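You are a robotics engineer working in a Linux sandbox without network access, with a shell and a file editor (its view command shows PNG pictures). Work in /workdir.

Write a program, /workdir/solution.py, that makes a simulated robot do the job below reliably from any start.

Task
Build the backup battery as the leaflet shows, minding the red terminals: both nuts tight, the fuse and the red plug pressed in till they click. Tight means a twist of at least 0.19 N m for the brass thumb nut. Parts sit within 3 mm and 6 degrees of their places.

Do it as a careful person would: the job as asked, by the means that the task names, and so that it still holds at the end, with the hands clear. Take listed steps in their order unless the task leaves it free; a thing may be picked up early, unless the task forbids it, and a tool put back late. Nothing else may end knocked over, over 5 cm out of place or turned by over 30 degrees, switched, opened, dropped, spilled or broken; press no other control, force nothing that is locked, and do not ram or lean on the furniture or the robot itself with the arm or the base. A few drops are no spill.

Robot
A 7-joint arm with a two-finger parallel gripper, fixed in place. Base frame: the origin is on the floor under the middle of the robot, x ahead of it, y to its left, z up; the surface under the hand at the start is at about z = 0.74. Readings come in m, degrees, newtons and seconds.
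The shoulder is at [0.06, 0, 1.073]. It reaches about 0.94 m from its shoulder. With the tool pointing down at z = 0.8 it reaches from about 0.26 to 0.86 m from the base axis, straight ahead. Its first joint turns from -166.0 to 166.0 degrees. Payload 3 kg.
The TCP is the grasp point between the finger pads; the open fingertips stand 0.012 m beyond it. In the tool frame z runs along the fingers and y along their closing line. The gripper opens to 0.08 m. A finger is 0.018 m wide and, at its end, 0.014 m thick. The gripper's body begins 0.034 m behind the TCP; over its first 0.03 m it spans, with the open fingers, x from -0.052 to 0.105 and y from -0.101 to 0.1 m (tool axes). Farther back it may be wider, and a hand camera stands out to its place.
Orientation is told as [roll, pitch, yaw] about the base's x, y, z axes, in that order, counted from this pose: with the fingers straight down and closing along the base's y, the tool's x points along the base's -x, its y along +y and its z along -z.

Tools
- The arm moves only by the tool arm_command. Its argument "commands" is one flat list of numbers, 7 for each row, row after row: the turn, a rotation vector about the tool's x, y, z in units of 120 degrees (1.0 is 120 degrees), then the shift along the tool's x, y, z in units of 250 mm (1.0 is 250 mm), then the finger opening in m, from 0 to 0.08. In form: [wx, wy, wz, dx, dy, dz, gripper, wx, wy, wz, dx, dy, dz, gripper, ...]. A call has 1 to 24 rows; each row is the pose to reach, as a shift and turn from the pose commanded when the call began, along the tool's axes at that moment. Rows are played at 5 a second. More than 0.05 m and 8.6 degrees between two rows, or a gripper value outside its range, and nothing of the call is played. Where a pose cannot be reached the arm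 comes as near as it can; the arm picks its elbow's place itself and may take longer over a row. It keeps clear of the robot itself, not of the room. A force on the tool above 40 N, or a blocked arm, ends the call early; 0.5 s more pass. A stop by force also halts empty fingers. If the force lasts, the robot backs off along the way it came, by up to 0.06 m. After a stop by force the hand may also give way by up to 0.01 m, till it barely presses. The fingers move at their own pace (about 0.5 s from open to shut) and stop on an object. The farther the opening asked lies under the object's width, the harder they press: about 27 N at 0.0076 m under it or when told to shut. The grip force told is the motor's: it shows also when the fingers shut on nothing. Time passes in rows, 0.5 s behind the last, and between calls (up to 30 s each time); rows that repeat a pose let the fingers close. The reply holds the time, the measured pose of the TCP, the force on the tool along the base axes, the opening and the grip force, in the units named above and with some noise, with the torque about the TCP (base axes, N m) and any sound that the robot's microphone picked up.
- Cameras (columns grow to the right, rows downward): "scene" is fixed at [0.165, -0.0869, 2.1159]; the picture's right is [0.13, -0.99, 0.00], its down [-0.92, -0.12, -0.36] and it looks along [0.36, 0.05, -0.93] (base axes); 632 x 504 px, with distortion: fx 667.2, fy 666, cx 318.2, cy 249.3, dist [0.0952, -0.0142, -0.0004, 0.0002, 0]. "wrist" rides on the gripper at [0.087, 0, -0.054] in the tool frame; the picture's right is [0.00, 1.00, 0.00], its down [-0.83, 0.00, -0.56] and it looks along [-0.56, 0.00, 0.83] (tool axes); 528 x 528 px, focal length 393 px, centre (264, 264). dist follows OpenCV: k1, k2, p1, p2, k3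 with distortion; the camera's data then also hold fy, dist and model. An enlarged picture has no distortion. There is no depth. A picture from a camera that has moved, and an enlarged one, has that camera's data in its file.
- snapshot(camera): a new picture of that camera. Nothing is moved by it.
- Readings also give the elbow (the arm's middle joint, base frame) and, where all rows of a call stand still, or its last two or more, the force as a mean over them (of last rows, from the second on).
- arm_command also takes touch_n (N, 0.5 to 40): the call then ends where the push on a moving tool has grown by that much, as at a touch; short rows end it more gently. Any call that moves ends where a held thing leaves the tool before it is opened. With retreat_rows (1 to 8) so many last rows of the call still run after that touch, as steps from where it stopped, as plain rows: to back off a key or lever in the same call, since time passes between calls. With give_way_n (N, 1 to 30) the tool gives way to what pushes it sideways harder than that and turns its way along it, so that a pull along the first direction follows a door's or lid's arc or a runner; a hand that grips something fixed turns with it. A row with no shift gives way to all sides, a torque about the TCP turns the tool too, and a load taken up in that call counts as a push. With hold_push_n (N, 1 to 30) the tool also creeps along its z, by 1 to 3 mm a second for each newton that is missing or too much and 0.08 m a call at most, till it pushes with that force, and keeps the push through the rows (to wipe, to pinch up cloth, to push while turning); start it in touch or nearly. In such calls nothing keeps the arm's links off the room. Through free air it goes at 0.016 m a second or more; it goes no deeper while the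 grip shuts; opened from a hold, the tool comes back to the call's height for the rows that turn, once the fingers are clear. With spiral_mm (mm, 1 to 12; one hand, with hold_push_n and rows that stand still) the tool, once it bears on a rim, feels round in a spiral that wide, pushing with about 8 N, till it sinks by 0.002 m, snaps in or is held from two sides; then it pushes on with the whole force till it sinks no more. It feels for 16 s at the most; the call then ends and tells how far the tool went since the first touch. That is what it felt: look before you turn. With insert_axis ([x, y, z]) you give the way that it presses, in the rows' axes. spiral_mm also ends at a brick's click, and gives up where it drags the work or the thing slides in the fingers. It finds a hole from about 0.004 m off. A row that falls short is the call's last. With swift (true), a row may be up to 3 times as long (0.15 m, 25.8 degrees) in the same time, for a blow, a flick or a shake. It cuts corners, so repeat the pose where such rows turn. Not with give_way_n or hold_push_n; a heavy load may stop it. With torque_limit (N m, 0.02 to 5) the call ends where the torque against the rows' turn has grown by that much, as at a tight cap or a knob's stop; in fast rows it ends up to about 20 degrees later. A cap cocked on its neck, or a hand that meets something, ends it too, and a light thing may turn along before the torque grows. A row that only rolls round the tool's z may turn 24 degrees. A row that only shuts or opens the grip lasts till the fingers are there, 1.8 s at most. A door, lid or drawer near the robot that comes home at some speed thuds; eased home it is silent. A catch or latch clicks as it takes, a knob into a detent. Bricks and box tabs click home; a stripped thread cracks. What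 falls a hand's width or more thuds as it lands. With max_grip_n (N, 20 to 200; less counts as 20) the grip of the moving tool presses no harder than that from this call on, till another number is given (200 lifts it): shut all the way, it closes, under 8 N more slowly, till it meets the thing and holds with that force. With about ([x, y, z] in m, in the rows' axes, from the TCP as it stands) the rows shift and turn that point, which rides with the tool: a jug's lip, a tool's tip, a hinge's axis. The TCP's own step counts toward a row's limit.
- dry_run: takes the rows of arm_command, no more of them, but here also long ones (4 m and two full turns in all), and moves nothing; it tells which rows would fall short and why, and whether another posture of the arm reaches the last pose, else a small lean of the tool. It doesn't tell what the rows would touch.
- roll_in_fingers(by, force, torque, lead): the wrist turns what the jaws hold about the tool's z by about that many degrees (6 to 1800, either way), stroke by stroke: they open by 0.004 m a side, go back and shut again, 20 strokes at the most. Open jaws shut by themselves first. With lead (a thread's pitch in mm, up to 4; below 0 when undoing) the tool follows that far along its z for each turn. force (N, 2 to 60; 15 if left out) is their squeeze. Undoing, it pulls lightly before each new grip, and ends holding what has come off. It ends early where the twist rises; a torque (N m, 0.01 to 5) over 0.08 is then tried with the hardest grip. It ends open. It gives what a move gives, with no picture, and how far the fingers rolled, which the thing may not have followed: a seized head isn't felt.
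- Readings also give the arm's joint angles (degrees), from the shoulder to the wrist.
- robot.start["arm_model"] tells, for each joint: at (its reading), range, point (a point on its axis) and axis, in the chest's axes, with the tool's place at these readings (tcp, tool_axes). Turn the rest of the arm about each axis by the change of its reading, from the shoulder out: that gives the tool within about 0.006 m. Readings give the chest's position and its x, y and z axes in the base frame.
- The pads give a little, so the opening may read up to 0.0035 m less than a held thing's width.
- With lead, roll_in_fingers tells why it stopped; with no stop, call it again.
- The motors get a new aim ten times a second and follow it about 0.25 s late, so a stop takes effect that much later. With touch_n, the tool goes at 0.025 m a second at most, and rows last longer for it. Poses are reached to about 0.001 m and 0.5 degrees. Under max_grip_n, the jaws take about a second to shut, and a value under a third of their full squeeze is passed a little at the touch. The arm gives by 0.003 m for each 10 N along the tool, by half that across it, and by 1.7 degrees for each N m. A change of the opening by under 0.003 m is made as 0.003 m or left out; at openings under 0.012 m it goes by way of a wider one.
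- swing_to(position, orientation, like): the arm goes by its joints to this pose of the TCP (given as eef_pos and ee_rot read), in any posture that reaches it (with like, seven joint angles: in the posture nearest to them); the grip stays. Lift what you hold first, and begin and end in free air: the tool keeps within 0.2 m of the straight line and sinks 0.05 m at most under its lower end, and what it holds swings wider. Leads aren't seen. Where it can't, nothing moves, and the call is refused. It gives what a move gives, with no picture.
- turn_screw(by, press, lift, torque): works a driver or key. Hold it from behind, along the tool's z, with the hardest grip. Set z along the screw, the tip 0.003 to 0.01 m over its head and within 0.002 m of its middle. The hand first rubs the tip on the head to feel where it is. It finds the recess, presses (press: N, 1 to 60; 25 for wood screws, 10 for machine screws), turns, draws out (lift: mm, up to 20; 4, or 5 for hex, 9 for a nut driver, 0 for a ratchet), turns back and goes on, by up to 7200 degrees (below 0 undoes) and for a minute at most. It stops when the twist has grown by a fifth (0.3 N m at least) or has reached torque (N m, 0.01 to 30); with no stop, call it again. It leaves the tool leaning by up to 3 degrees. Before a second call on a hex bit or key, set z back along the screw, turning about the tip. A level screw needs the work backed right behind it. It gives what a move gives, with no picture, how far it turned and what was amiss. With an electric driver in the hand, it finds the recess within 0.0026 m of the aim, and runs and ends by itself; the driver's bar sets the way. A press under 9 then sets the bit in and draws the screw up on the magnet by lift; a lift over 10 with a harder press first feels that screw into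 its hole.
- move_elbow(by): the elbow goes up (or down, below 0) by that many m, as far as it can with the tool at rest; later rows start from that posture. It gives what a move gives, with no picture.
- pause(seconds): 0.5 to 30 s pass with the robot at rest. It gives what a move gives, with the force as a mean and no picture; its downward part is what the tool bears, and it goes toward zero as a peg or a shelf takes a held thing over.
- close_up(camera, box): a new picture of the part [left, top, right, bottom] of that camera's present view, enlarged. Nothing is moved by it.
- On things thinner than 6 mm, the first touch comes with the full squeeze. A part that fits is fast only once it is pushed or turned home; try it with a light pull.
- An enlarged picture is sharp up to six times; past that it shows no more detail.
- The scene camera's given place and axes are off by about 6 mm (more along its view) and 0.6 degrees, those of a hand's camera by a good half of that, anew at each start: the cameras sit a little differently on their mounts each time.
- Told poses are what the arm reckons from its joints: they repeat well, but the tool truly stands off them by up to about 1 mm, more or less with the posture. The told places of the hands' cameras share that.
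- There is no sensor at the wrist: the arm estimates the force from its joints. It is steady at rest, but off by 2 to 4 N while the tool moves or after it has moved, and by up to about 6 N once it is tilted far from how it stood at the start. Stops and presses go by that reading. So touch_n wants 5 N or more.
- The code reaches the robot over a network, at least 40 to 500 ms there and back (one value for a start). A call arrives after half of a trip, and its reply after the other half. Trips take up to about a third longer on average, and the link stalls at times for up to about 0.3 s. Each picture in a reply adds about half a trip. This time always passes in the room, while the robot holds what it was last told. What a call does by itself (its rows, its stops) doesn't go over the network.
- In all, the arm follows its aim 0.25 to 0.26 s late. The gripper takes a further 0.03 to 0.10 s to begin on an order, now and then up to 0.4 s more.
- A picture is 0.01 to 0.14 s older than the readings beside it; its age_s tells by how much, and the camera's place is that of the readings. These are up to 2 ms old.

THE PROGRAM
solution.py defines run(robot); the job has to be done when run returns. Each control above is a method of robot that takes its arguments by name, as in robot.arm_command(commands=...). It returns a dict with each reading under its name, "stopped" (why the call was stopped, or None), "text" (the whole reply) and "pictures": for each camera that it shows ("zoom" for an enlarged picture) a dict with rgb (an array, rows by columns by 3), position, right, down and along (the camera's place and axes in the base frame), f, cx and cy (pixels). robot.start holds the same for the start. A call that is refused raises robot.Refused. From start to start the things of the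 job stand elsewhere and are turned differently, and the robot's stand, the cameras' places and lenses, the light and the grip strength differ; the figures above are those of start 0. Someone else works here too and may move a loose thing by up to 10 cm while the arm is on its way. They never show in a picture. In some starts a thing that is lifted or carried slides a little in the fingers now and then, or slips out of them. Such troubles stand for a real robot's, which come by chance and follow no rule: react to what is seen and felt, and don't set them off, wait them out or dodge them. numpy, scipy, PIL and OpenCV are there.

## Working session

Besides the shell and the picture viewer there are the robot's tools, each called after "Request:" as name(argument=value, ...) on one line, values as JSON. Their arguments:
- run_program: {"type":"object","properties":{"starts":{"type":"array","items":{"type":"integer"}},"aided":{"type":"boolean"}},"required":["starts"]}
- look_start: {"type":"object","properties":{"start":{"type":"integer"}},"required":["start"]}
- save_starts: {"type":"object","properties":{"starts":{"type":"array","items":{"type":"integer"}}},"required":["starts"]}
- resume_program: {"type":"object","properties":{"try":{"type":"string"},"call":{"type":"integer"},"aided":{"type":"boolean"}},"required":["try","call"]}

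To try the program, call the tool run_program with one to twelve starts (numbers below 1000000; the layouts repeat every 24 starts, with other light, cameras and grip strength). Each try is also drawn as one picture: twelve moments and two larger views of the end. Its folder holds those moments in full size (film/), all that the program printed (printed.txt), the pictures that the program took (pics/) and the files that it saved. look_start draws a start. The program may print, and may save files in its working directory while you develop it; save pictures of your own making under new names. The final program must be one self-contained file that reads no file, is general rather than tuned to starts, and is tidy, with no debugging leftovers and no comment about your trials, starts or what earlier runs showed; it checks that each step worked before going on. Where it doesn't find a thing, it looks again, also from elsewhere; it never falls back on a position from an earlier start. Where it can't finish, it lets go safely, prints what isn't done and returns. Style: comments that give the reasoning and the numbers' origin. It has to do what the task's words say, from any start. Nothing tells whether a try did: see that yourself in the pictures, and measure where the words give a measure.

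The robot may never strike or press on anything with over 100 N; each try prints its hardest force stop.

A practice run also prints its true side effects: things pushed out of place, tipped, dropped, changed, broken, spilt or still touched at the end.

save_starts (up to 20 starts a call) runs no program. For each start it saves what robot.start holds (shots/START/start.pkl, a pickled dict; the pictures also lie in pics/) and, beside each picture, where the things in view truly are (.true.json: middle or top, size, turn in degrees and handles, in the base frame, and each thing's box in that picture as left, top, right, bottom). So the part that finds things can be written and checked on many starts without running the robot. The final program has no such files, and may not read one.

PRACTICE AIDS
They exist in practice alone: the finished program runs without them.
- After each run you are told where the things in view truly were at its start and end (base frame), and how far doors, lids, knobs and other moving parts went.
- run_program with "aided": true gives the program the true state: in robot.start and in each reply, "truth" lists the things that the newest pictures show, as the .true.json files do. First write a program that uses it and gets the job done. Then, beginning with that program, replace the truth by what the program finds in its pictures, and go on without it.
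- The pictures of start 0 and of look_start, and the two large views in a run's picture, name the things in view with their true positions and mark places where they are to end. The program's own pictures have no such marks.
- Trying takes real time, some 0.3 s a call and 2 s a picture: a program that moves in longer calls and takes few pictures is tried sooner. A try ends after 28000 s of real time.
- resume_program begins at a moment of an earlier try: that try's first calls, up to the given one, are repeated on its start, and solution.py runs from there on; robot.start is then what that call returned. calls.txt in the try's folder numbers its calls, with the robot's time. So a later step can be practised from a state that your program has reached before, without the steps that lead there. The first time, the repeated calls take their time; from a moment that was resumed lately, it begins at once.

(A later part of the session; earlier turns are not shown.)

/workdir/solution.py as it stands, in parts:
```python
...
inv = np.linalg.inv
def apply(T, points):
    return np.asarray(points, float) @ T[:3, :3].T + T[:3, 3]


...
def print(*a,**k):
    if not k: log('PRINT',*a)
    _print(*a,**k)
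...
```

Request:
run_program(starts=[56,57,79,131,61,62])

```text
start 56: the program ran to its end; ended at 1326 s after 969 calls; force stops 1, the hardest at 114 N; side effects: none; picture: runs/043_start56/film.png
truly, at the start (base frame, m): battery frame middle [0.532, 0.563, 0.821], turned 38.0 degrees; blue battery cell middle [0.548, 0.368, 0.79], turned 125.0 degrees; blue battery cell middle [0.187, 0.59, 0.79], turned 57.0 degrees; blue battery cell middle [0.454, 0.315, 0.79], turned 144.0 degrees; blue battery cell middle [0.267, 0.575, 0.79], turned 143.0 degrees; green cell divider middle [0.353, 0.671, 0.796], turned -74.0 degrees; orange cell link middle [0.523, 0.267, 0.757], turned -56.0 degrees; green cell divider middle [0.365, 0.63, 0.796], turned -74.0 degrees; orange cell link middle [0.661, 0.527, 0.753], turned 71.0 degrees; green cell divider middle [0.375, 0.594, 0.796], turned -74.0 degrees; orange cell link middle [0.661, 0.128, 0.753], turned 135.0 degrees; black battery lid middle [0.822, 0.371, 0.769], turned -157.0 degrees; brass thumb nut middle [0.635, 0.475, 0.748], turned 104.0 degrees; brass thumb nut middle [0.877, 0.26, 0.748], turned -134.0 degrees; yellow fuse middle [0.427, 0.434, 0.744], turned 144.0 degrees; red isolator plug middle [0.616, 0.407, 0.749], turned -164.0 degrees
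truly, at the end (base frame, m): battery frame middle [0.531, 0.564, 0.821], turned 38.0 degrees; black battery lid middle [0.532, 0.564, 0.878], turned 39.0 degrees; brass thumb nut middle [0.585, 0.607, 0.893], turned -130.0 degrees; yellow fuse middle [0.504, 0.542, 0.904], turned -143.0 degrees; red isolator plug middle [0.56, 0.587, 0.906], turned -141.0 degrees; divider rack middle [0.364, 0.631, 0.755], turned -74.0 degrees; backup battery leaflet middle [0.594, 0.881, 0.873], turned -38.0 degrees; link board middle [0.586, 0.285, 0.747], turned -32.0 degrees; lid rest middle [0.771, 0.36, 0.756], turned -65.0 degrees
The battery is built.

start 57: the program ran to its end; ended at 1287 s after 940 calls; force stops 0; side effects: none; picture: runs/043_start57/film.png
truly, at the start (base frame, m): battery frame middle [0.477, 0.271, 0.821], turned 13.0 degrees; blue battery cell middle [0.5, 0.566, 0.79], turned -177.0 degrees; blue battery cell middle [0.763, 0.396, 0.79], turned 138.0 degrees; blue battery cell middle [0.759, 0.263, 0.79], turned 9.0 degrees; blue battery cell middle [0.451, 0.462, 0.79], turned 47.0 degrees; green cell divider middle [0.652, 0.588, 0.796], turned -76.0 degrees; orange cell link middle [0.629, 0.228, 0.753], turned 27.0 degrees; green cell divider middle [0.662, 0.547, 0.796], turned -76.0 degrees; orange cell link middle [0.5, -0.014, 0.753], turned -70.0 degrees; green cell divider middle [0.671, 0.511, 0.796], turned -76.0 degrees; orange cell link middle [0.68, 0.332, 0.753], turned 150.0 degrees; black battery lid middle [0.763, 0.168, 0.779], turned 6.0 degrees; brass thumb nut middle [0.427, 0.105, 0.748], turned 82.0 degrees; brass thumb nut middle [0.69, -0.053, 0.748], turned -120.0 degrees; yellow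 fuse middle [0.658, 0.151, 0.744], turned -2.0 degrees; red isolator plug middle [0.822, 0.042, 0.749], turned 25.0 degrees
truly, at the end (base frame, m): battery frame middle [0.476, 0.273, 0.821], turned 12.0 degrees; blue battery cell middle [0.491, 0.277, 0.799], turned 12.0 degrees; blue battery cell middle [0.52, 0.283, 0.799], turned -168.0 degrees; blue battery cell middle [0.461, 0.27, 0.799], turned -168.0 degrees; blue battery cell middle [0.431, 0.264, 0.799], turned 12.0 degrees; black battery lid middle [0.476, 0.274, 0.878], turned 13.0 degrees; brass thumb nut middle [0.543, 0.288, 0.893], turned -116.0 degrees; brass thumb nut middle [0.409, 0.258, 0.893], turned 60.0 degrees; yellow fuse middle [0.441, 0.266, 0.903], turned 11.0 degrees; red isolator plug middle [0.512, 0.282, 0.906], turned 12.0 degrees; link board middle [0.58, 0.14, 0.747], turned -90.0 degrees; fuse block middle [0.615, 0.03, 0.748], turned -90.0 degrees; lid rest middle [0.715, 0.075, 0.756], turned -90.0 degrees; divider rack middle [0.662, 0.549, 0.755], turned -76.0 degrees
The battery is built.

start 79: the program ran to its end; ended at 1282 s after 977 calls; force stops 0; side effects: none; picture: runs/043_start79/film.png
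truly, at the start (base frame, m): battery frame middle [0.633, -0.004, 0.821], turned -93.0 degrees; blue battery cell middle [0.744, 0.073, 0.79], turned 30.0 degrees; blue battery cell middle [0.446, 0.01, 0.79], turned -155.0 degrees; blue battery cell middle [0.476, 0.112, 0.79], turned -92.0 degrees; blue battery cell middle [0.605, 0.324, 0.79], turned 54.0 degrees; green cell divider middle [0.716, 0.28, 0.796], turned -104.0 degrees; orange cell link middle [0.567, -0.337, 0.753], turned -54.0 degrees; green cell divider middle [0.705, 0.239, 0.796], turned -104.0 degrees; orange cell link middle [0.505, 0.048, 0.753], turned 56.0 degrees; green cell divider middle [0.697, 0.202, 0.796], turned -104.0 degrees; orange cell link middle [0.522, -0.211, 0.75], turned -52.0 degrees; black battery lid middle [0.801, -0.254, 0.768], turned -175.0 degrees; brass thumb nut middle [0.431, -0.161, 0.748], turned -38.0 degrees; brass thumb nut middle [0.516, -0.007, 0.748], turned -89.0 degrees; yellow fuse middle [0.722, -0.094, 0.744], turned -107.0 degrees; red isolator plug middle [0.493, -0.078, 0.749], turned -65.0 degrees
truly, at the end (base frame, m): battery frame middle [0.629, -0.004, 0.821], turned -94.0 degrees; blue battery cell middle [0.632, 0.042, 0.799], turned -94.0 degrees; blue battery cell middle [0.63, 0.011, 0.799], turned 86.0 degrees; green cell divider middle [0.63, 0.026, 0.813], turned 86.0 degrees; black battery lid middle [0.63, -0.005, 0.878], turned -94.0 degrees; brass thumb nut middle [0.625, -0.072, 0.893], turned 52.0 degrees; brass thumb nut middle [0.633, 0.065, 0.893], turned -18.0 degrees; yellow fuse middle [0.633, 0.031, 0.903], turned -93.0 degrees; red isolator plug middle [0.627, -0.041, 0.906], turned -93.0 degrees; link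 board middle [0.535, -0.167, 0.747], turned -84.0 degrees; backup battery leaflet middle [0.895, 0.107, 0.873], turned -87.0 degrees; fuse block middle [0.615, -0.27, 0.748], turned -90.0 degrees; lid rest middle [0.727, -0.271, 0.756], turned -91.0 degrees; divider rack middle [0.705, 0.239, 0.755], turned -104.0 degrees
The battery is built.

start 131: the program ran to its end; ended at 1367 s after 962 calls; force stops 0; side effects: none; picture: runs/043_start131/film.png
truly, at the start (base frame, m): battery frame middle [0.639, 0.009, 0.821], turned -80.0 degrees; blue battery cell middle [0.448, 0.26, 0.79], turned 132.0 degrees; blue battery cell middle [0.526, 0.06, 0.79], turned -128.0 degrees; blue battery cell middle [0.547, 0.221, 0.79], turned 59.0 degrees; blue battery cell middle [0.756, 0.177, 0.79], turned 48.0 degrees; green cell divider middle [0.646, 0.265, 0.796], turned -79.0 degrees; orange cell link middle [0.45, -0.133, 0.753], turned 122.0 degrees; green cell divider middle [0.654, 0.223, 0.796], turned -79.0 degrees; orange cell link middle [0.679, -0.356, 0.753], turned 163.0 degrees; green cell divider middle [0.661, 0.186, 0.796], turned -79.0 degrees; orange cell link middle [0.524, -0.201, 0.753], turned -1.0 degrees; black battery lid middle [0.923, -0.128, 0.768], turned 61.0 degrees; brass thumb nut middle [0.522, 0.001, 0.748], turned 153.0 degrees; brass thumb nut middle [0.458, -0.208, 0.748], turned -40.0 degrees; yellow fuse middle [0.551, -0.291, 0.744], turned 21.0 degrees; red isolator plug middle [0.426, 0.017, 0.749], turned 104.0 degrees
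truly, at the end (base frame, m): battery frame middle [0.64, 0.01, 0.821], turned -82.0 degrees; blue battery cell middle [0.634, 0.055, 0.799], turned -82.0 degrees; black battery lid middle [0.641, 0.009, 0.878], turned -82.0 degrees; brass thumb nut middle [0.63, 0.078, 0.893], turned -118.0 degrees; brass thumb nut middle [0.65, -0.058, 0.893], turned 66.0 degrees; yellow fuse middle [0.637, 0.045, 0.903], turned 98.0 degrees; red isolator plug middle [0.646, -0.026, 0.906], turned -86.0 degrees; link board middle [0.58, -0.16, 0.747], turned -90.0 degrees; fuse block middle [0.615, -0.27, 0.748], turned -90.0 degrees; divider rack middle [0.654, 0.224, 0.755], turned -79.0 degrees; lid rest middle [0.849, -0.174, 0.756], turned -68.0 degrees; backup battery leaflet middle [0.944, 0.233, 0.873], turned -86.0 degrees
The battery is built.

start 61: the program ran to its end; ended at 1599 s after 982 calls; force stops 0; side effects: none; picture: runs/043_start61/film.png
truly, at the start (base frame, m): battery frame middle [0.531, 0.512, 0.821], turned 48.0 degrees; blue battery cell middle [0.115, 0.584, 0.79], turned -140.0 degrees; blue battery cell middle [0.271, 0.755, 0.79], turned 161.0 degrees; blue battery cell middle [0.488, 0.665, 0.79], turned -150.0 degrees; blue battery cell middle [0.255, 0.598, 0.79], turned -110.0 degrees; green cell divider middle [0.352, 0.67, 0.796], turned -43.0 degrees; orange cell link middle [0.403, 0.342, 0.753], turned -137.0 degrees; green cell divider middle [0.382, 0.64, 0.796], turned -43.0 degrees; orange cell link middle [0.578, 0.224, 0.753], turned -85.0 degrees; green cell divider middle [0.41, 0.615, 0.796], turned -43.0 degrees; orange cell link middle [0.449, 0.119, 0.753], turned 109.0 degrees; black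 battery lid middle [0.805, 0.452, 0.764], turned 102.0 degrees; brass thumb nut middle [0.491, 0.202, 0.748], turned 160.0 degrees; brass thumb nut middle [0.482, 0.111, 0.748], turned 40.0 degrees; yellow fuse middle [0.556, 0.412, 0.744], turned -43.0 degrees; red isolator plug middle [0.572, 0.127, 0.749], turned -50.0 degrees
truly, at the end (base frame, m): battery frame middle [0.531, 0.513, 0.821], turned 48.0 degrees; black battery lid middle [0.531, 0.513, 0.878], turned 48.0 degrees; brass thumb nut middle [0.577, 0.564, 0.893], turned 168.0 degrees; brass thumb nut middle [0.485, 0.462, 0.893], turned -167.0 degrees; yellow fuse middle [0.507, 0.487, 0.903], turned 48.0 degrees; red isolator plug middle [0.556, 0.54, 0.906], turned 48.0 degrees; divider rack middle [0.382, 0.641, 0.755], turned -43.0 degrees; backup battery leaflet middle [0.578, 0.822, 0.873], turned -37.0 degrees; link board middle [0.559, 0.332, 0.747], turned -45.0 degrees; lid rest middle [0.7, 0.382, 0.756], turned -45.0 degrees; fuse block middle [0.661, 0.279, 0.748], turned -45.0 degrees
the left nut: the nut seems to have been moved
the left nut: the nut isn't where it was
The battery is built.

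start 62: the program ran to its end; ended at 2533 s after 1480 calls; force stops 0; side effects: bb cell1 on the floor; picture: runs/043_start62/film.png
truly, at the start (base frame, m): battery frame middle [0.378, 0.441, 0.821], turned -132.0 degrees; blue battery cell middle [0.403, 0.747, 0.79], turned -41.0 degrees; blue battery cell middle [0.431, 0.609, 0.79], turned -18.0 degrees; blue battery cell middle [0.189, 0.695, 0.79], turned 104.0 degrees; blue battery cell middle [0.203, 0.496, 0.79], turned -57.0 degrees; green cell divider middle [0.256, 0.583, 0.796], turned -55.0 degrees; orange cell link middle [0.604, 0.35, 0.769], turned -47.0 degrees; green cell divider middle [0.28, 0.549, 0.796], turned -55.0 degrees; orange cell link middle [0.595, 0.581, 0.753], turned 176.0 degrees; green cell divider middle [0.302, 0.518, 0.796], turned -55.0 degrees; orange cell link middle [0.245, 0.465, 0.753], turned -144.0 degrees; black battery lid middle [0.771, 0.411, 0.769], turned 25.0 degrees; brass thumb nut middle [0.759, 0.206, 0.748], turned -64.0 degrees; brass thumb nut middle [0.523, 0.275, 0.748], turned -82.0 degrees; yellow fuse middle [0.646, 0.529, 0.744], turned -136.0 degrees; red isolator plug middle [0.551, 0.209, 0.749], turned -164.0 degrees
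truly, at the end (base frame, m): battery frame middle [0.378, 0.442, 0.821], turned -132.0 degrees; blue battery cell middle [0.325, 0.329, 0.013], turned -124.0 degrees; blue battery cell middle [0.388, 0.453, 0.799], turned 48.0 degrees; blue battery cell middle [0.409, 0.476, 0.799], turned -132.0 degrees; blue battery cell middle [0.368, 0.43, 0.799], turned -132.0 degrees; green cell divider middle [0.256, 0.583, 0.796], turned -55.0 degrees; orange cell link middle [0.604, 0.35, 0.769], turned -47.0 degrees; green cell divider middle [0.28, 0.549, 0.796], turned -55.0 degrees; orange cell link middle [0.595, 0.581, 0.753], turned 176.0 degrees; green cell divider middle [0.302, 0.518, 0.796], turned -55.0 degrees; orange cell link middle [0.245, 0.465, 0.753], turned -144.0 degrees; black battery lid middle [0.771, 0.411, 0.769], turned 25.0 degrees; brass thumb nut middle [0.759, 0.206, 0.748], turned -64.0 degrees; brass thumb nut middle [0.523, 0.275, 0.748], turned -82.0 degrees; yellow fuse middle [0.646, 0.529, 0.744], turned -136.0 degrees; link board middle [0.523, 0.368, 0.747], turned -45.0 degrees
cell 2: the cell slipped out of the fingers
cell 4: a cell is nowhere to be seen
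Given up: cell 4 isn't in its place.
Not done: cell 4, the left divider, the middle divider, the right divider, the rear link, the left front link, the right front link, the lid, the left nut, the right nut, the fuse, the plug.
```

```bash
cd /workdir; grep -B7 -A5 "its limit" runs/043_start56/log.txt | cut -c1-260; echo; grep -B9 -A3 "PRINT cell 2" runs/043_start62/log.txt | cut -c1-230; echo; grep -h "its limit" runs/0[34]*/log.txt | cut -c1-220 | awk 'NR<=30'
```

```text
[ 101  155.7]   battery 0.63 [ 0.09  0.27 -0.59]mm [-0.09 -0.04 -0.05]deg
[ 113  167.2]   battery 0.62 [ 0.06 -0.17  0.5 ]mm [0.02 0.03 0.04]deg
[ 113  167.2]   sits [-0.73  0.17  0.83]mm [-0.06  0.6   0.13]deg
[ 113  167.2] VERIFY cell 3 True 0.58 0.66
[ 113  167.2] checkpoint 2 real 239
[ 113  167.2] plan cell 2 at [0.45 0.31 0.79] w 56.0 tcp [-0.61  0.   81.77] lean 6>6 seat cost 0.2 0.6s
[ 118  177.0]   inspect [0.79 0.62] [-0.17 -0.55  0.  ]mm [ 0.   -0.    0.12]deg lift 0.0 tilt 0
[ 125  185.2]    ! arm_command stopped in row 1: the force on the tool passed its limit at 114 N (the readings are from after the stop); the  F [2.0, 0.5, -1.0] g 0.0659 None []
[ 129  189.8]   load 0.75 [-0.53 -0.46 -0.99]mm [-0.08  0.2  -0.12]deg g 0.0558 30.6
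[ 134  195.7]   load 0.77 [-0.5  -0.18 -0.16]mm [ 0.02 -0.1   0.07]deg g 0.0558 30.3
[ 134  195.7]   battery 0.54 [-0.25 -0.19 -0.26]mm [ 0.05  0.09 -0.05]deg
[ 137  202.5]   load 0.73 [ 0.84  0.09 -0.42]mm [-0.03 -0.28  0.01]deg g 0.0558 30.9
[ 137  202.5]   battery 0.61 [ 0.02  0.03 -0.42]mm [0.04 0.12 0.07]deg

[ 117  216.6]   sits [-0.27  0.5   1.23]mm [ 0.14  0.44 -0.08]deg
[ 117  216.6] VERIFY cell 3 True 0.62 0.82
[ 117  216.6] checkpoint 2 real 296
[ 117  216.6] plan cell 2 at [0.4  0.75 0.79] w 27.0 tcp [-0.   -0.29 78.78] lean 6>6 table [0.07 0.53 0.74] tilt 0>0 cost 1.0 5.4s
[ 123  231.7]   inspect [0.68 0.47] [ 0.08 -0.23 -0.  ]mm [-0.    0.   -0.71]deg lift -0.0 tilt 0
[ 133  248.0]   load 0.52 [ 0.56 -1.09 -0.55]mm [-0.35  0.24 -0.05]deg g 0.027 28.4
[ 135  250.5]    ! swing_to the held thing left the tool; the commanded pose is now the measured one F [0.3, 1.9, -0.6] g 0.0 thud ['heard: thud']
[ 136  255.2]   recover cell [0.2  0.69 0.79] shows (np.float64(0.0), np.float64(0.0))
[ 145  267.9]   found [0.26 0.86 0.75] [0.93 0.72] lift -1.0 tilt 91
[ 145  267.9] PRINT cell 2: the cell slipped out of the fingers
[ 145  267.9] plan cell 2 at [0.43 0.61 0.79] w 27.0 tcp [ 0.   0.  78.8] lean 0>0 table [0.07 0.53 0.74] tilt 0>0 cost 1.0 3.7s
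[ 150  280.2]   inspect [0.5  0.46] [ 0.1  -0.03 -0.  ]mm [-0.    0.   -0.71]deg lift -0.0 tilt 0
[ 160  296.1]   load 0.55 [ 0.63 -0.33  0.56]mm [-0.48  0.32 -0.1 ]deg g 0.027 27.7

[  75  129.0]    ! arm_command stopped in row 1: the force on the tool passed its limit at 40 N (the readings are from after the stop); the c F [-0.4, 0.6, -5.3] g 0.0559 None []
[ 967 1333.3]    ! arm_command stopped in row 1: the force on the tool passed its limit at 40 N (the readings are from after the stop); the c F [0.3, -0.6, 0.5] g 0.0296 None []
[1138 1569.1]    ! arm_command stopped in row 4: the force on the tool passed its limit at 63 N (the readings are from after the stop); the c F [-3.6, 0.7, -1.6] g 0.0502 None []
[1138 1570.4] PRINT the fuse: stopped on the way: stopped in row 4: the force on the tool passed its limit at 63 N (the readings are from after the stop); the commanded pose is now the measured one
[1140 1572.2]    ! arm_command stopped in row 2: the force on the tool passed its limit at 67 N (the readings are from after the stop); the c F [-1.0, 1.2, -0.4] g 0.0502 None []
[1140 1573.2] PRINT the fuse: stopped on the way: stopped in row 2: the force on the tool passed its limit at 67 N (the readings are from after the stop); the commanded pose is now the measured one
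[1142 1575.5]    ! arm_command stopped in row 2: the force on the tool passed its limit at 47 N (the readings are from after the stop); the c F [-3.7, -0.7, 3.6] g 0.05 None []
[1142 1576.5] PRINT the fuse: stopped on the way: stopped in row 2: the force on the tool passed its limit at 47 N (the readings are from after the stop); the commanded pose is now the measured one
[1144 1582.0]    ! arm_command stopped in row 2: the force on the tool passed its limit at 55 N (the readings are from after the stop); the c F [-6.4, -1.0, 6.3] g 0.0502 None []
[1144 1583.1] PRINT the fuse: stopped on the way: stopped in row 2: the force on the tool passed its limit at 55 N (the readings are from after the stop); the commanded pose is now the measured one
[1146 1588.7]    ! arm_command stopped in row 2: the force on the tool passed its limit at 49 N (the readings are from after the stop); the c F [-4.4, -3.0, 6.7] g 0.0496 None []
[1146 1589.8] PRINT the fuse: stopped on the way: stopped in row 2: the force on the tool passed its limit at 49 N (the readings are from after the stop); the commanded pose is now the measured one
[1148 1595.3]    ! arm_command stopped in row 2: the force on the tool passed its limit at 74 N (the readings are from after the stop); the c F [-3.5, 2.8, 1.5] g 0.0502 None []
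[1148 1596.3] PRINT the fuse: stopped on the way: stopped in row 2: the force on the tool passed its limit at 74 N (the readings are from after the stop); the commanded pose is now the measured one
[1150 1602.5]    ! arm_command stopped in row 2: the force on the tool passed its limit at 71 N (the readings are from after the stop); the c F [-2.3, 3.0, 0.1] g 0.0502 None []
[1150 1603.5] PRINT the fuse: stopped on the way: stopped in row 2: the force on the tool passed its limit at 71 N (the readings are from after the stop); the commanded pose is now the measured one
[1152 1609.4]    ! arm_command stopped in row 2: the force on the tool passed its limit at 58 N (the readings are from after the stop); the c F [-3.5, 1.2, 4.6] g 0.0502 None []
[1152 1610.4] PRINT the fuse: stopped on the way: stopped in row 2: the force on the tool passed its limit at 58 N (the readings are from after the stop); the commanded pose is now the measured one
[1154 1616.3]    ! arm_command stopped in row 2: the force on the tool passed its limit at 69 N (the readings are from after the stop); the c F [-2.9, 2.2, 1.8] g 0.05 None []
[1154 1617.3] PRINT the fuse: stopped on the way: stopped in row 2: the force on the tool passed its limit at 69 N (the readings are from after the stop); the commanded pose is now the measured one
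[1156 1623.8]    ! arm_command stopped in row 2: the force on the tool passed its limit at 50 N (the readings are from after the stop); the c F [-4.5, -3.0, 7.0] g 0.05 None []
[1156 1624.8] PRINT the fuse: stopped on the way: stopped in row 2: the force on the tool passed its limit at 50 N (the readings are from after the stop); the commanded pose is now the measured one
[1158 1631.1]    ! arm_command stopped in row 2: the force on the tool passed its limit at 57 N (the readings are from after the stop); the c F [-4.0, -1.4, 7.0] g 0.05 None []
[1158 1632.3] PRINT the fuse: stopped on the way: stopped in row 2: the force on the tool passed its limit at 57 N (the readings are from after the stop); the commanded pose is now the measured one
[1160 1639.2]    ! arm_command stopped in row 2: the force on the tool passed its limit at 59 N (the readings are from after the stop); the c F [-2.1, 2.5, 0.4] g 0.0502 None []
[1160 1640.2] PRINT the fuse: stopped on the way: stopped in row 2: the force on the tool passed its limit at 59 N (the readings are from after the stop); the commanded pose is now the measured one
[1162 1647.2]    ! arm_command stopped in row 2: the force on the tool passed its limit at 59 N (the readings are from after the stop); the c F [-2.0, -1.5, 0.7] g 0.0502 None []
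[1162 1648.2] PRINT the fuse: stopped on the way: stopped in row 2: the force on the tool passed its limit at 59 N (the readings are from after the stop); the commanded pose is now the measured one
[1164 1655.0]    ! arm_command stopped in row 2: the force on the tool passed its limit at 65 N (the readings are from after the stop); the c F [-1.5, 0.2, 0.6] g 0.05 None []
[1164 1656.1] PRINT the fuse: stopped on the way: stopped in row 2: the force on the tool passed its limit at 65 N (the readings are from after the stop); the commanded pose is now the measured one
```

```bash
cd /workdir && sed -n 113,128p runs/043_start56/calls.txt | tr '\n' ';'; echo; grep -H "its limit" runs/0[234]*/log.txt | grep -v 033_start51 | grep -v PRINT | cut -c1-215 | sed 's/the force on the tool passed its limit//; s/(the readings are from after the stop)//'; cat runs/043_start56/printed.txt | head; ls runs/043_start56/pics | sed -n 1,200p | awk -F_ '$1>=125 && $1<=150' | tr '\n' ' '
```

```text
113 167.6 s close_up;114 169.7 s arm_command;115 176.0 s swing_to;116 177.0 s arm_command;117 177.2 s snapshot;118 177.3 s close_up;119 179.9 s arm_command;120 180.9 s arm_command;121 181.0 s close_up;122 183.1 s arm_command;123 184.0 s arm_command;124 185.2 s arm_command;125 186.0 s arm_command;126 187.2 s arm_command;127 188.6 s arm_command;128 189.8 s arm_command;
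runs/028_start24/log.txt:[  95  136.2]    ! arm_command stopped in row 2:  at  F [-0.6, -1.0, 0.6] g 0.0559 None ['stops so far: 1, the hardest at 64 N']
runs/031_start28/log.txt:[  75  129.0]    ! arm_command stopped in row 1:  at 40 N ; the c F [-0.4, 0.6, -5.3] g 0.0559 None []
runs/033_start49/log.txt:[ 967 1333.3]    ! arm_command stopped in row 1:  at 40 N ; the c F [0.3, -0.6, 0.5] g 0.0296 None []
runs/035_start104/log.txt:[ 127  186.0]    ! arm_command stopped in row 1:  at 68 N ; the c F [-0.4, -0.9, 0.2] g 0.0559 None []
runs/036_start32/log.txt:[  21   21.7]    ! arm_command stopped in row 5:  at 64 N ; the c F [-0.3, -0.2, -1.1] g 0.0 None []
runs/036_start32/log.txt:[  35   39.0]    ! arm_command stopped in row 5:  at 59 N ; the c F [-1.0, -1.0, 1.3] g 0.0 None []
runs/037_start12/log.txt:[  95  149.9]    ! arm_command stopped in row 1:  at 41 N ; the c F [-0.1, 0.3, 0.9] g 0.056 None []
runs/043_start56/log.txt:[ 125  185.2]    ! arm_command stopped in row 1:  at 114 N ; the  F [2.0, 0.5, -1.0] g 0.0659 None []
The battery is built.
133_wrist.json 133_wrist.png 134_zoom.json 134_zoom.png 139_wrist.json 139_wrist.png 140_zoom.json 140_zoom.png 143_zoom.json 143_zoom.png 
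```

```bash
cd /workdir; cat > exp/spike.py <<'EOF'
import numpy as np,re
from scipy.spatial.transform import Rotation as Ro
def run(robot):
    L=open('log.txt','w');rng=np.random.default_rng(1)
    def cmd(w,d,g,n=3,**o):
        r=robot.arm_command(commands=(list(np.array(w)/120)+list(np.array(d)/250)+[g])*n,**o);return r
    print('start',robot.start['opening'],robot.start['eef_pos'],robot.start['ee_rot'])
    r=cmd([0]*3,[0]*3,0);print('first',r['stopped'],r['opening'],r['wrist_force'])
    cmd([0]*3,[0]*3,.064)
    hits=0
    for k in range(400):
        w=rng.normal(size=3)*(.3,3,.5);d=rng.normal(size=3)*(.7,.4,0)+(0,0,rng.uniform(-3,3))
        a=cmd(w,d,.064,1);b=cmd([0]*3,[0]*3,.059,2)
        r=cmd([0]*3,[0]*3,0)
        print(k,np.round(w,2).tolist(),np.round(d,2).tolist(),b['opening'],r['opening'],r['wrist_force'],[x['stopped'] for x in (a,b,r) if x['stopped']],file=L,flush=True)
        hits+=bool(r['stopped'])
        o=cmd([0]*3,[0]*3,.064,2)
        if o['stopped']: print(k,'OPEN',o['stopped'],file=L,flush=True)
        R=Ro.from_rotvec(w,degrees=True)
        cmd(-w,-R.inv().apply(d),.064,1)
    print('hits',hits)
EOF
cp exp/spike.py solution.py
```

```text
(no output)
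```

Request:
resume_program(try="043_start56", call=124)

```text
start 56: the program crashed; ended at 1281 s after 1013 calls; force stops 2, the hardest at 114 N; side effects: none; picture: runs/044_start56/film.png
truly, at the start (base frame, m): battery frame middle [0.532, 0.563, 0.821], turned 38.0 degrees; blue battery cell middle [0.548, 0.368, 0.79], turned 125.0 degrees; blue battery cell middle [0.187, 0.59, 0.79], turned 57.0 degrees; blue battery cell middle [0.454, 0.315, 0.79], turned 144.0 degrees; blue battery cell middle [0.267, 0.575, 0.79], turned 143.0 degrees; green cell divider middle [0.353, 0.671, 0.796], turned -74.0 degrees; orange cell link middle [0.523, 0.267, 0.757], turned -56.0 degrees; green cell divider middle [0.365, 0.63, 0.796], turned -74.0 degrees; orange cell link middle [0.661, 0.527, 0.753], turned 71.0 degrees; green cell divider middle [0.375, 0.594, 0.796], turned -74.0 degrees; orange cell link middle [0.661, 0.128, 0.753], turned 135.0 degrees; black battery lid middle [0.822, 0.371, 0.769], turned -157.0 degrees; brass thumb nut middle [0.635, 0.475, 0.748], turned 104.0 degrees; brass thumb nut middle [0.877, 0.26, 0.748], turned -134.0 degrees; yellow fuse middle [0.427, 0.434, 0.744], turned 144.0 degrees; red isolator plug middle [0.616, 0.407, 0.749], turned -164.0 degrees
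truly, at the end (base frame, m): battery frame middle [0.532, 0.563, 0.821], turned 38.0 degrees; blue battery cell middle [0.544, 0.572, 0.799], turned 38.0 degrees; blue battery cell middle [0.496, 0.534, 0.799], turned 38.0 degrees; blue battery cell middle [0.451, 0.32, 0.79], turned 144.0 degrees; blue battery cell middle [0.267, 0.575, 0.79], turned 143.0 degrees; green cell divider middle [0.353, 0.671, 0.796], turned -74.0 degrees; orange cell link middle [0.523, 0.267, 0.757], turned -56.0 degrees; green cell divider middle [0.365, 0.63, 0.796], turned -74.0 degrees; orange cell link middle [0.661, 0.527, 0.753], turned 71.0 degrees; green cell divider middle [0.375, 0.594, 0.796], turned -74.0 degrees; orange cell link middle [0.661, 0.128, 0.753], turned 135.0 degrees; black battery lid middle [0.822, 0.371, 0.769], turned -157.0 degrees; brass thumb nut middle [0.635, 0.475, 0.748], turned 104.0 degrees; brass thumb nut middle [0.877, 0.26, 0.748], turned -134.0 degrees; yellow fuse middle [0.427, 0.434, 0.744], turned 144.0 degrees; red isolator plug middle [0.616, 0.407, 0.749], turned -164.0 degrees
start 0.059 [0.454, 0.315, 0.8217] [0.0, 6.0, -35.6]
first stopped in row 1: the force on the tool passed its limit at 114 N (the readings are from after the stop); the commanded pose is now the measured one 0.0659 [2.0, 0.5, -1.0]
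Traceback (most recent call last):
  File "solution.py", line 13, in run
    a=cmd(w,d,.064,1);b=cmd([0]*3,[0]*3,.059,2)
  File "solution.py", line 6, in cmd
    r=robot.arm_command(commands=(list(np.array(w)/120)+list(np.array(d)/250)+[g])*n,**o);return r
Refused: row 1 steps farther than a row can; nothing moved
```

```bash
cd /workdir; wc -l runs/044_start56/log.txt; grep -B2 -A1 -E "limit|OPEN" runs/044_start56/log.txt | cut -c1-200; grep -n -A14 '"cell"' src/c2_parts.py | head -40; grep -n -B1 -A32 "^FACES" src/f_hand.py
```

```text
202 runs/044_start56/log.txt
168 [-0.09, -4.99, 0.75] [-0.96, -0.19, -1.92] 0.059 0.056 [1.7, -0.6, -0.7] []
169 [-0.25, -0.1, -0.13] [0.83, 1.0, -1.58] 0.059 0.0558 [1.4, 0.2, -1.4] []
170 [-0.86, 0.04, -0.55] [1.39, 0.07, 1.74] 0.0589 0.0558 [0.3, -0.2, 0.3] ['stopped in row 1: the force on the tool passed its limit at 62 N (the readings are from after the stop); the commanded pose
171 [-0.17, 0.56, -0.08] [0.46, 0.62, -0.17] 0.0589 0.0558 [0.7, -0.6, 0.7] []
25:    "cell": Shape(
26-        [block("blue", 0, 0, 27, 56, 0, 84), block("white", 0, 0, 27, 56, 84, 88, top=1),
27-         peg("red", 0, POST_Y, 17, 88, DISC_TOP), peg("black", 0, -POST_Y, 17, 88, DISC_TOP)]
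28-        + [peg("steel", 0, s * POST_Y, 6, DISC_TOP, POST_TOP, top=1) for s in SIDES]),
29-    "divider": Shape([block("green", 0, 0, 2.5, 55, 0, 73.4), block("green", 0, 0, 2.5, 16, 73.4, 100)]),
30-    "link": Shape(
31-        [block("orange", 0, 0, 14, 14, 3.9, 26, top=1.5), block("copper", 0, 0, 44.6, 14, 0, 3.9)],
32-        [hole(s * PITCH / 2, 0, 8, z, facing) for s in SIDES for z, facing in ((3.9, 1), (0, -1))]),
33-    "lid": Shape(
34-        [block("black", 0, 0, 171.8, 69.9, 0, LID_TOP), block("silver", 0, 0, 12, 48, LID_TOP, 42, top=2),
35-         block("silver", -SOCKET_X, 0, 14, 36, LID_TOP, FUSE_SEAT), peg("steel", SOCKET_X, 0, 22, LID_TOP, PLUG_SEAT)]
36-        + [peg(colour, s * 50, 26, 12, LID_TOP, 21.6) for s, colour in zip(SIDES, ("red", "black"))]
37-        + [peg(colour, s * 1.5 * PITCH, POST_Y, 16, -24, 0) for s, colour in zip(SIDES, ("red", "black"))],
38-        [hole(s * STUD_X, 0, 7.7, LID_TOP) for s in SIDES]
39-        + [slot(-SOCKET_X, 0, 4.2, 23.3, FUSE_SEAT), hole(SOCKET_X, 0, 14, PLUG_SEAT)]),
68-
69:FACES = {
70-    "cell": [(0, 56, 27, 0, 87, (76, 55), 0), (90, 27, 56, 0, 87, (76, 50), 1)],
71-    "divider": [(0, 16, 2.6, 77, 100, (90,), 0), (90, 2.6, 16, 60, 100, (90,), 1), (0, 55, 2.6, 0, 75, (62,), 2)],
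72-    "link": [(90, 14, 14, 5, 25, (16, 18), 0), (0, 14, 14, 5, 25, (16,), 0), (90, 44.6, 14, 0, 3.9, (4,), 4)],
73-    "lid": [(90, 12, 46, 17, 40, (31,), 0), (0, 48, 12, 17, 40, (31,), 0.3), (0, 70, 40, 0, 16, (8,), 3)],
74-    "nut": [(a, 25, 12, 4, 17, (10,), 0) for a in (0, 45, 90, 135)],
75-    "fuse": [(0, 29, 9, 11, 31, (22,), 0), (90, 9, 27, 11, 31, (23,), 0.3)],
76-    "plug": [(0, 30, 7, 17, 36.5, (27,), 0), (90, 7, 28, 17, 36.5, (28,), 0.3)],
77-}
78-
79-
80-class Grips:
81-    """Tool poses in a part's axes, with the width between the pads and a cost."""
82-
83-    MAKESHIFT = 8  # from this cost on a grip may turn the part, and only serves to move it about the table
84-
85-    def __init__(self, poses, widths, costs):
86-        self.poses, self.widths, self.costs = np.reshape(poses, (-1, 4, 4)), np.array(widths), np.array(costs, float)
87-
88-    def only(self, which):
89-        return Grips(self.poses[which], self.widths[which], self.costs[which])
90-
91-    def __add__(self, other):
92-        return Grips(*(np.concatenate([a, b]) for a, b in zip(vars(self).values(), vars(other).values())))
93-
94-
95-def grips_on(name):
96-    """All round each pair of faces in steps of 6 degrees, with the pads on the middle or off it."""
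97-    pad = np.array([(x, 0, z + PAD_MIDDLE) for x in np.linspace(-8.5, 8.5, 18) for z in np.linspace(-8.5, 8.5, 18)])
98-    part, grips = [Thing(name, SHAPES[name], np.eye(4))], Grips([], [], [])
99-    for spin, width, breadth, low, high, heights, extra in FACES[name]:
100-        full = min(breadth, 2 * PAD_HALF) * min(high - low, 2 * PAD_HALF)
101-        poses, costs = [], []
```

```bash
cd /workdir && ls && ls runs | tail -20 && wc -l src/*.py && diff -rq src src_v12
```

```text
build.py
exp
mont.py
pics
res.sh
runs
shots
solution.py
src
src_v1
src_v10
src_v11
src_v12
src_v2
src_v3
src_v4
src_v5
src_v6
src_v7
src_v8
src_v9
start0
tmp
039_start60
040_start100
040_start48
040_start50
040_start53
040_start54
040_start97
041_start100
041_start107
041_start36
042_start107
042_start36
042_start76
043_start131
043_start56
043_start57
043_start61
043_start62
043_start79
044_start56
   109 src/a_geom.py
    77 src/b_kin.py
    29 src/c0_colours.py
   231 src/c1_shape.py
    75 src/c2_parts.py
   232 src/d_view.py
   202 src/e_search.py
   185 src/f_hand.py
    88 src/g_arm.py
   467 src/h_bench.py
   368 src/i_plan.py
   518 src/j_job.py
  2581 total
```

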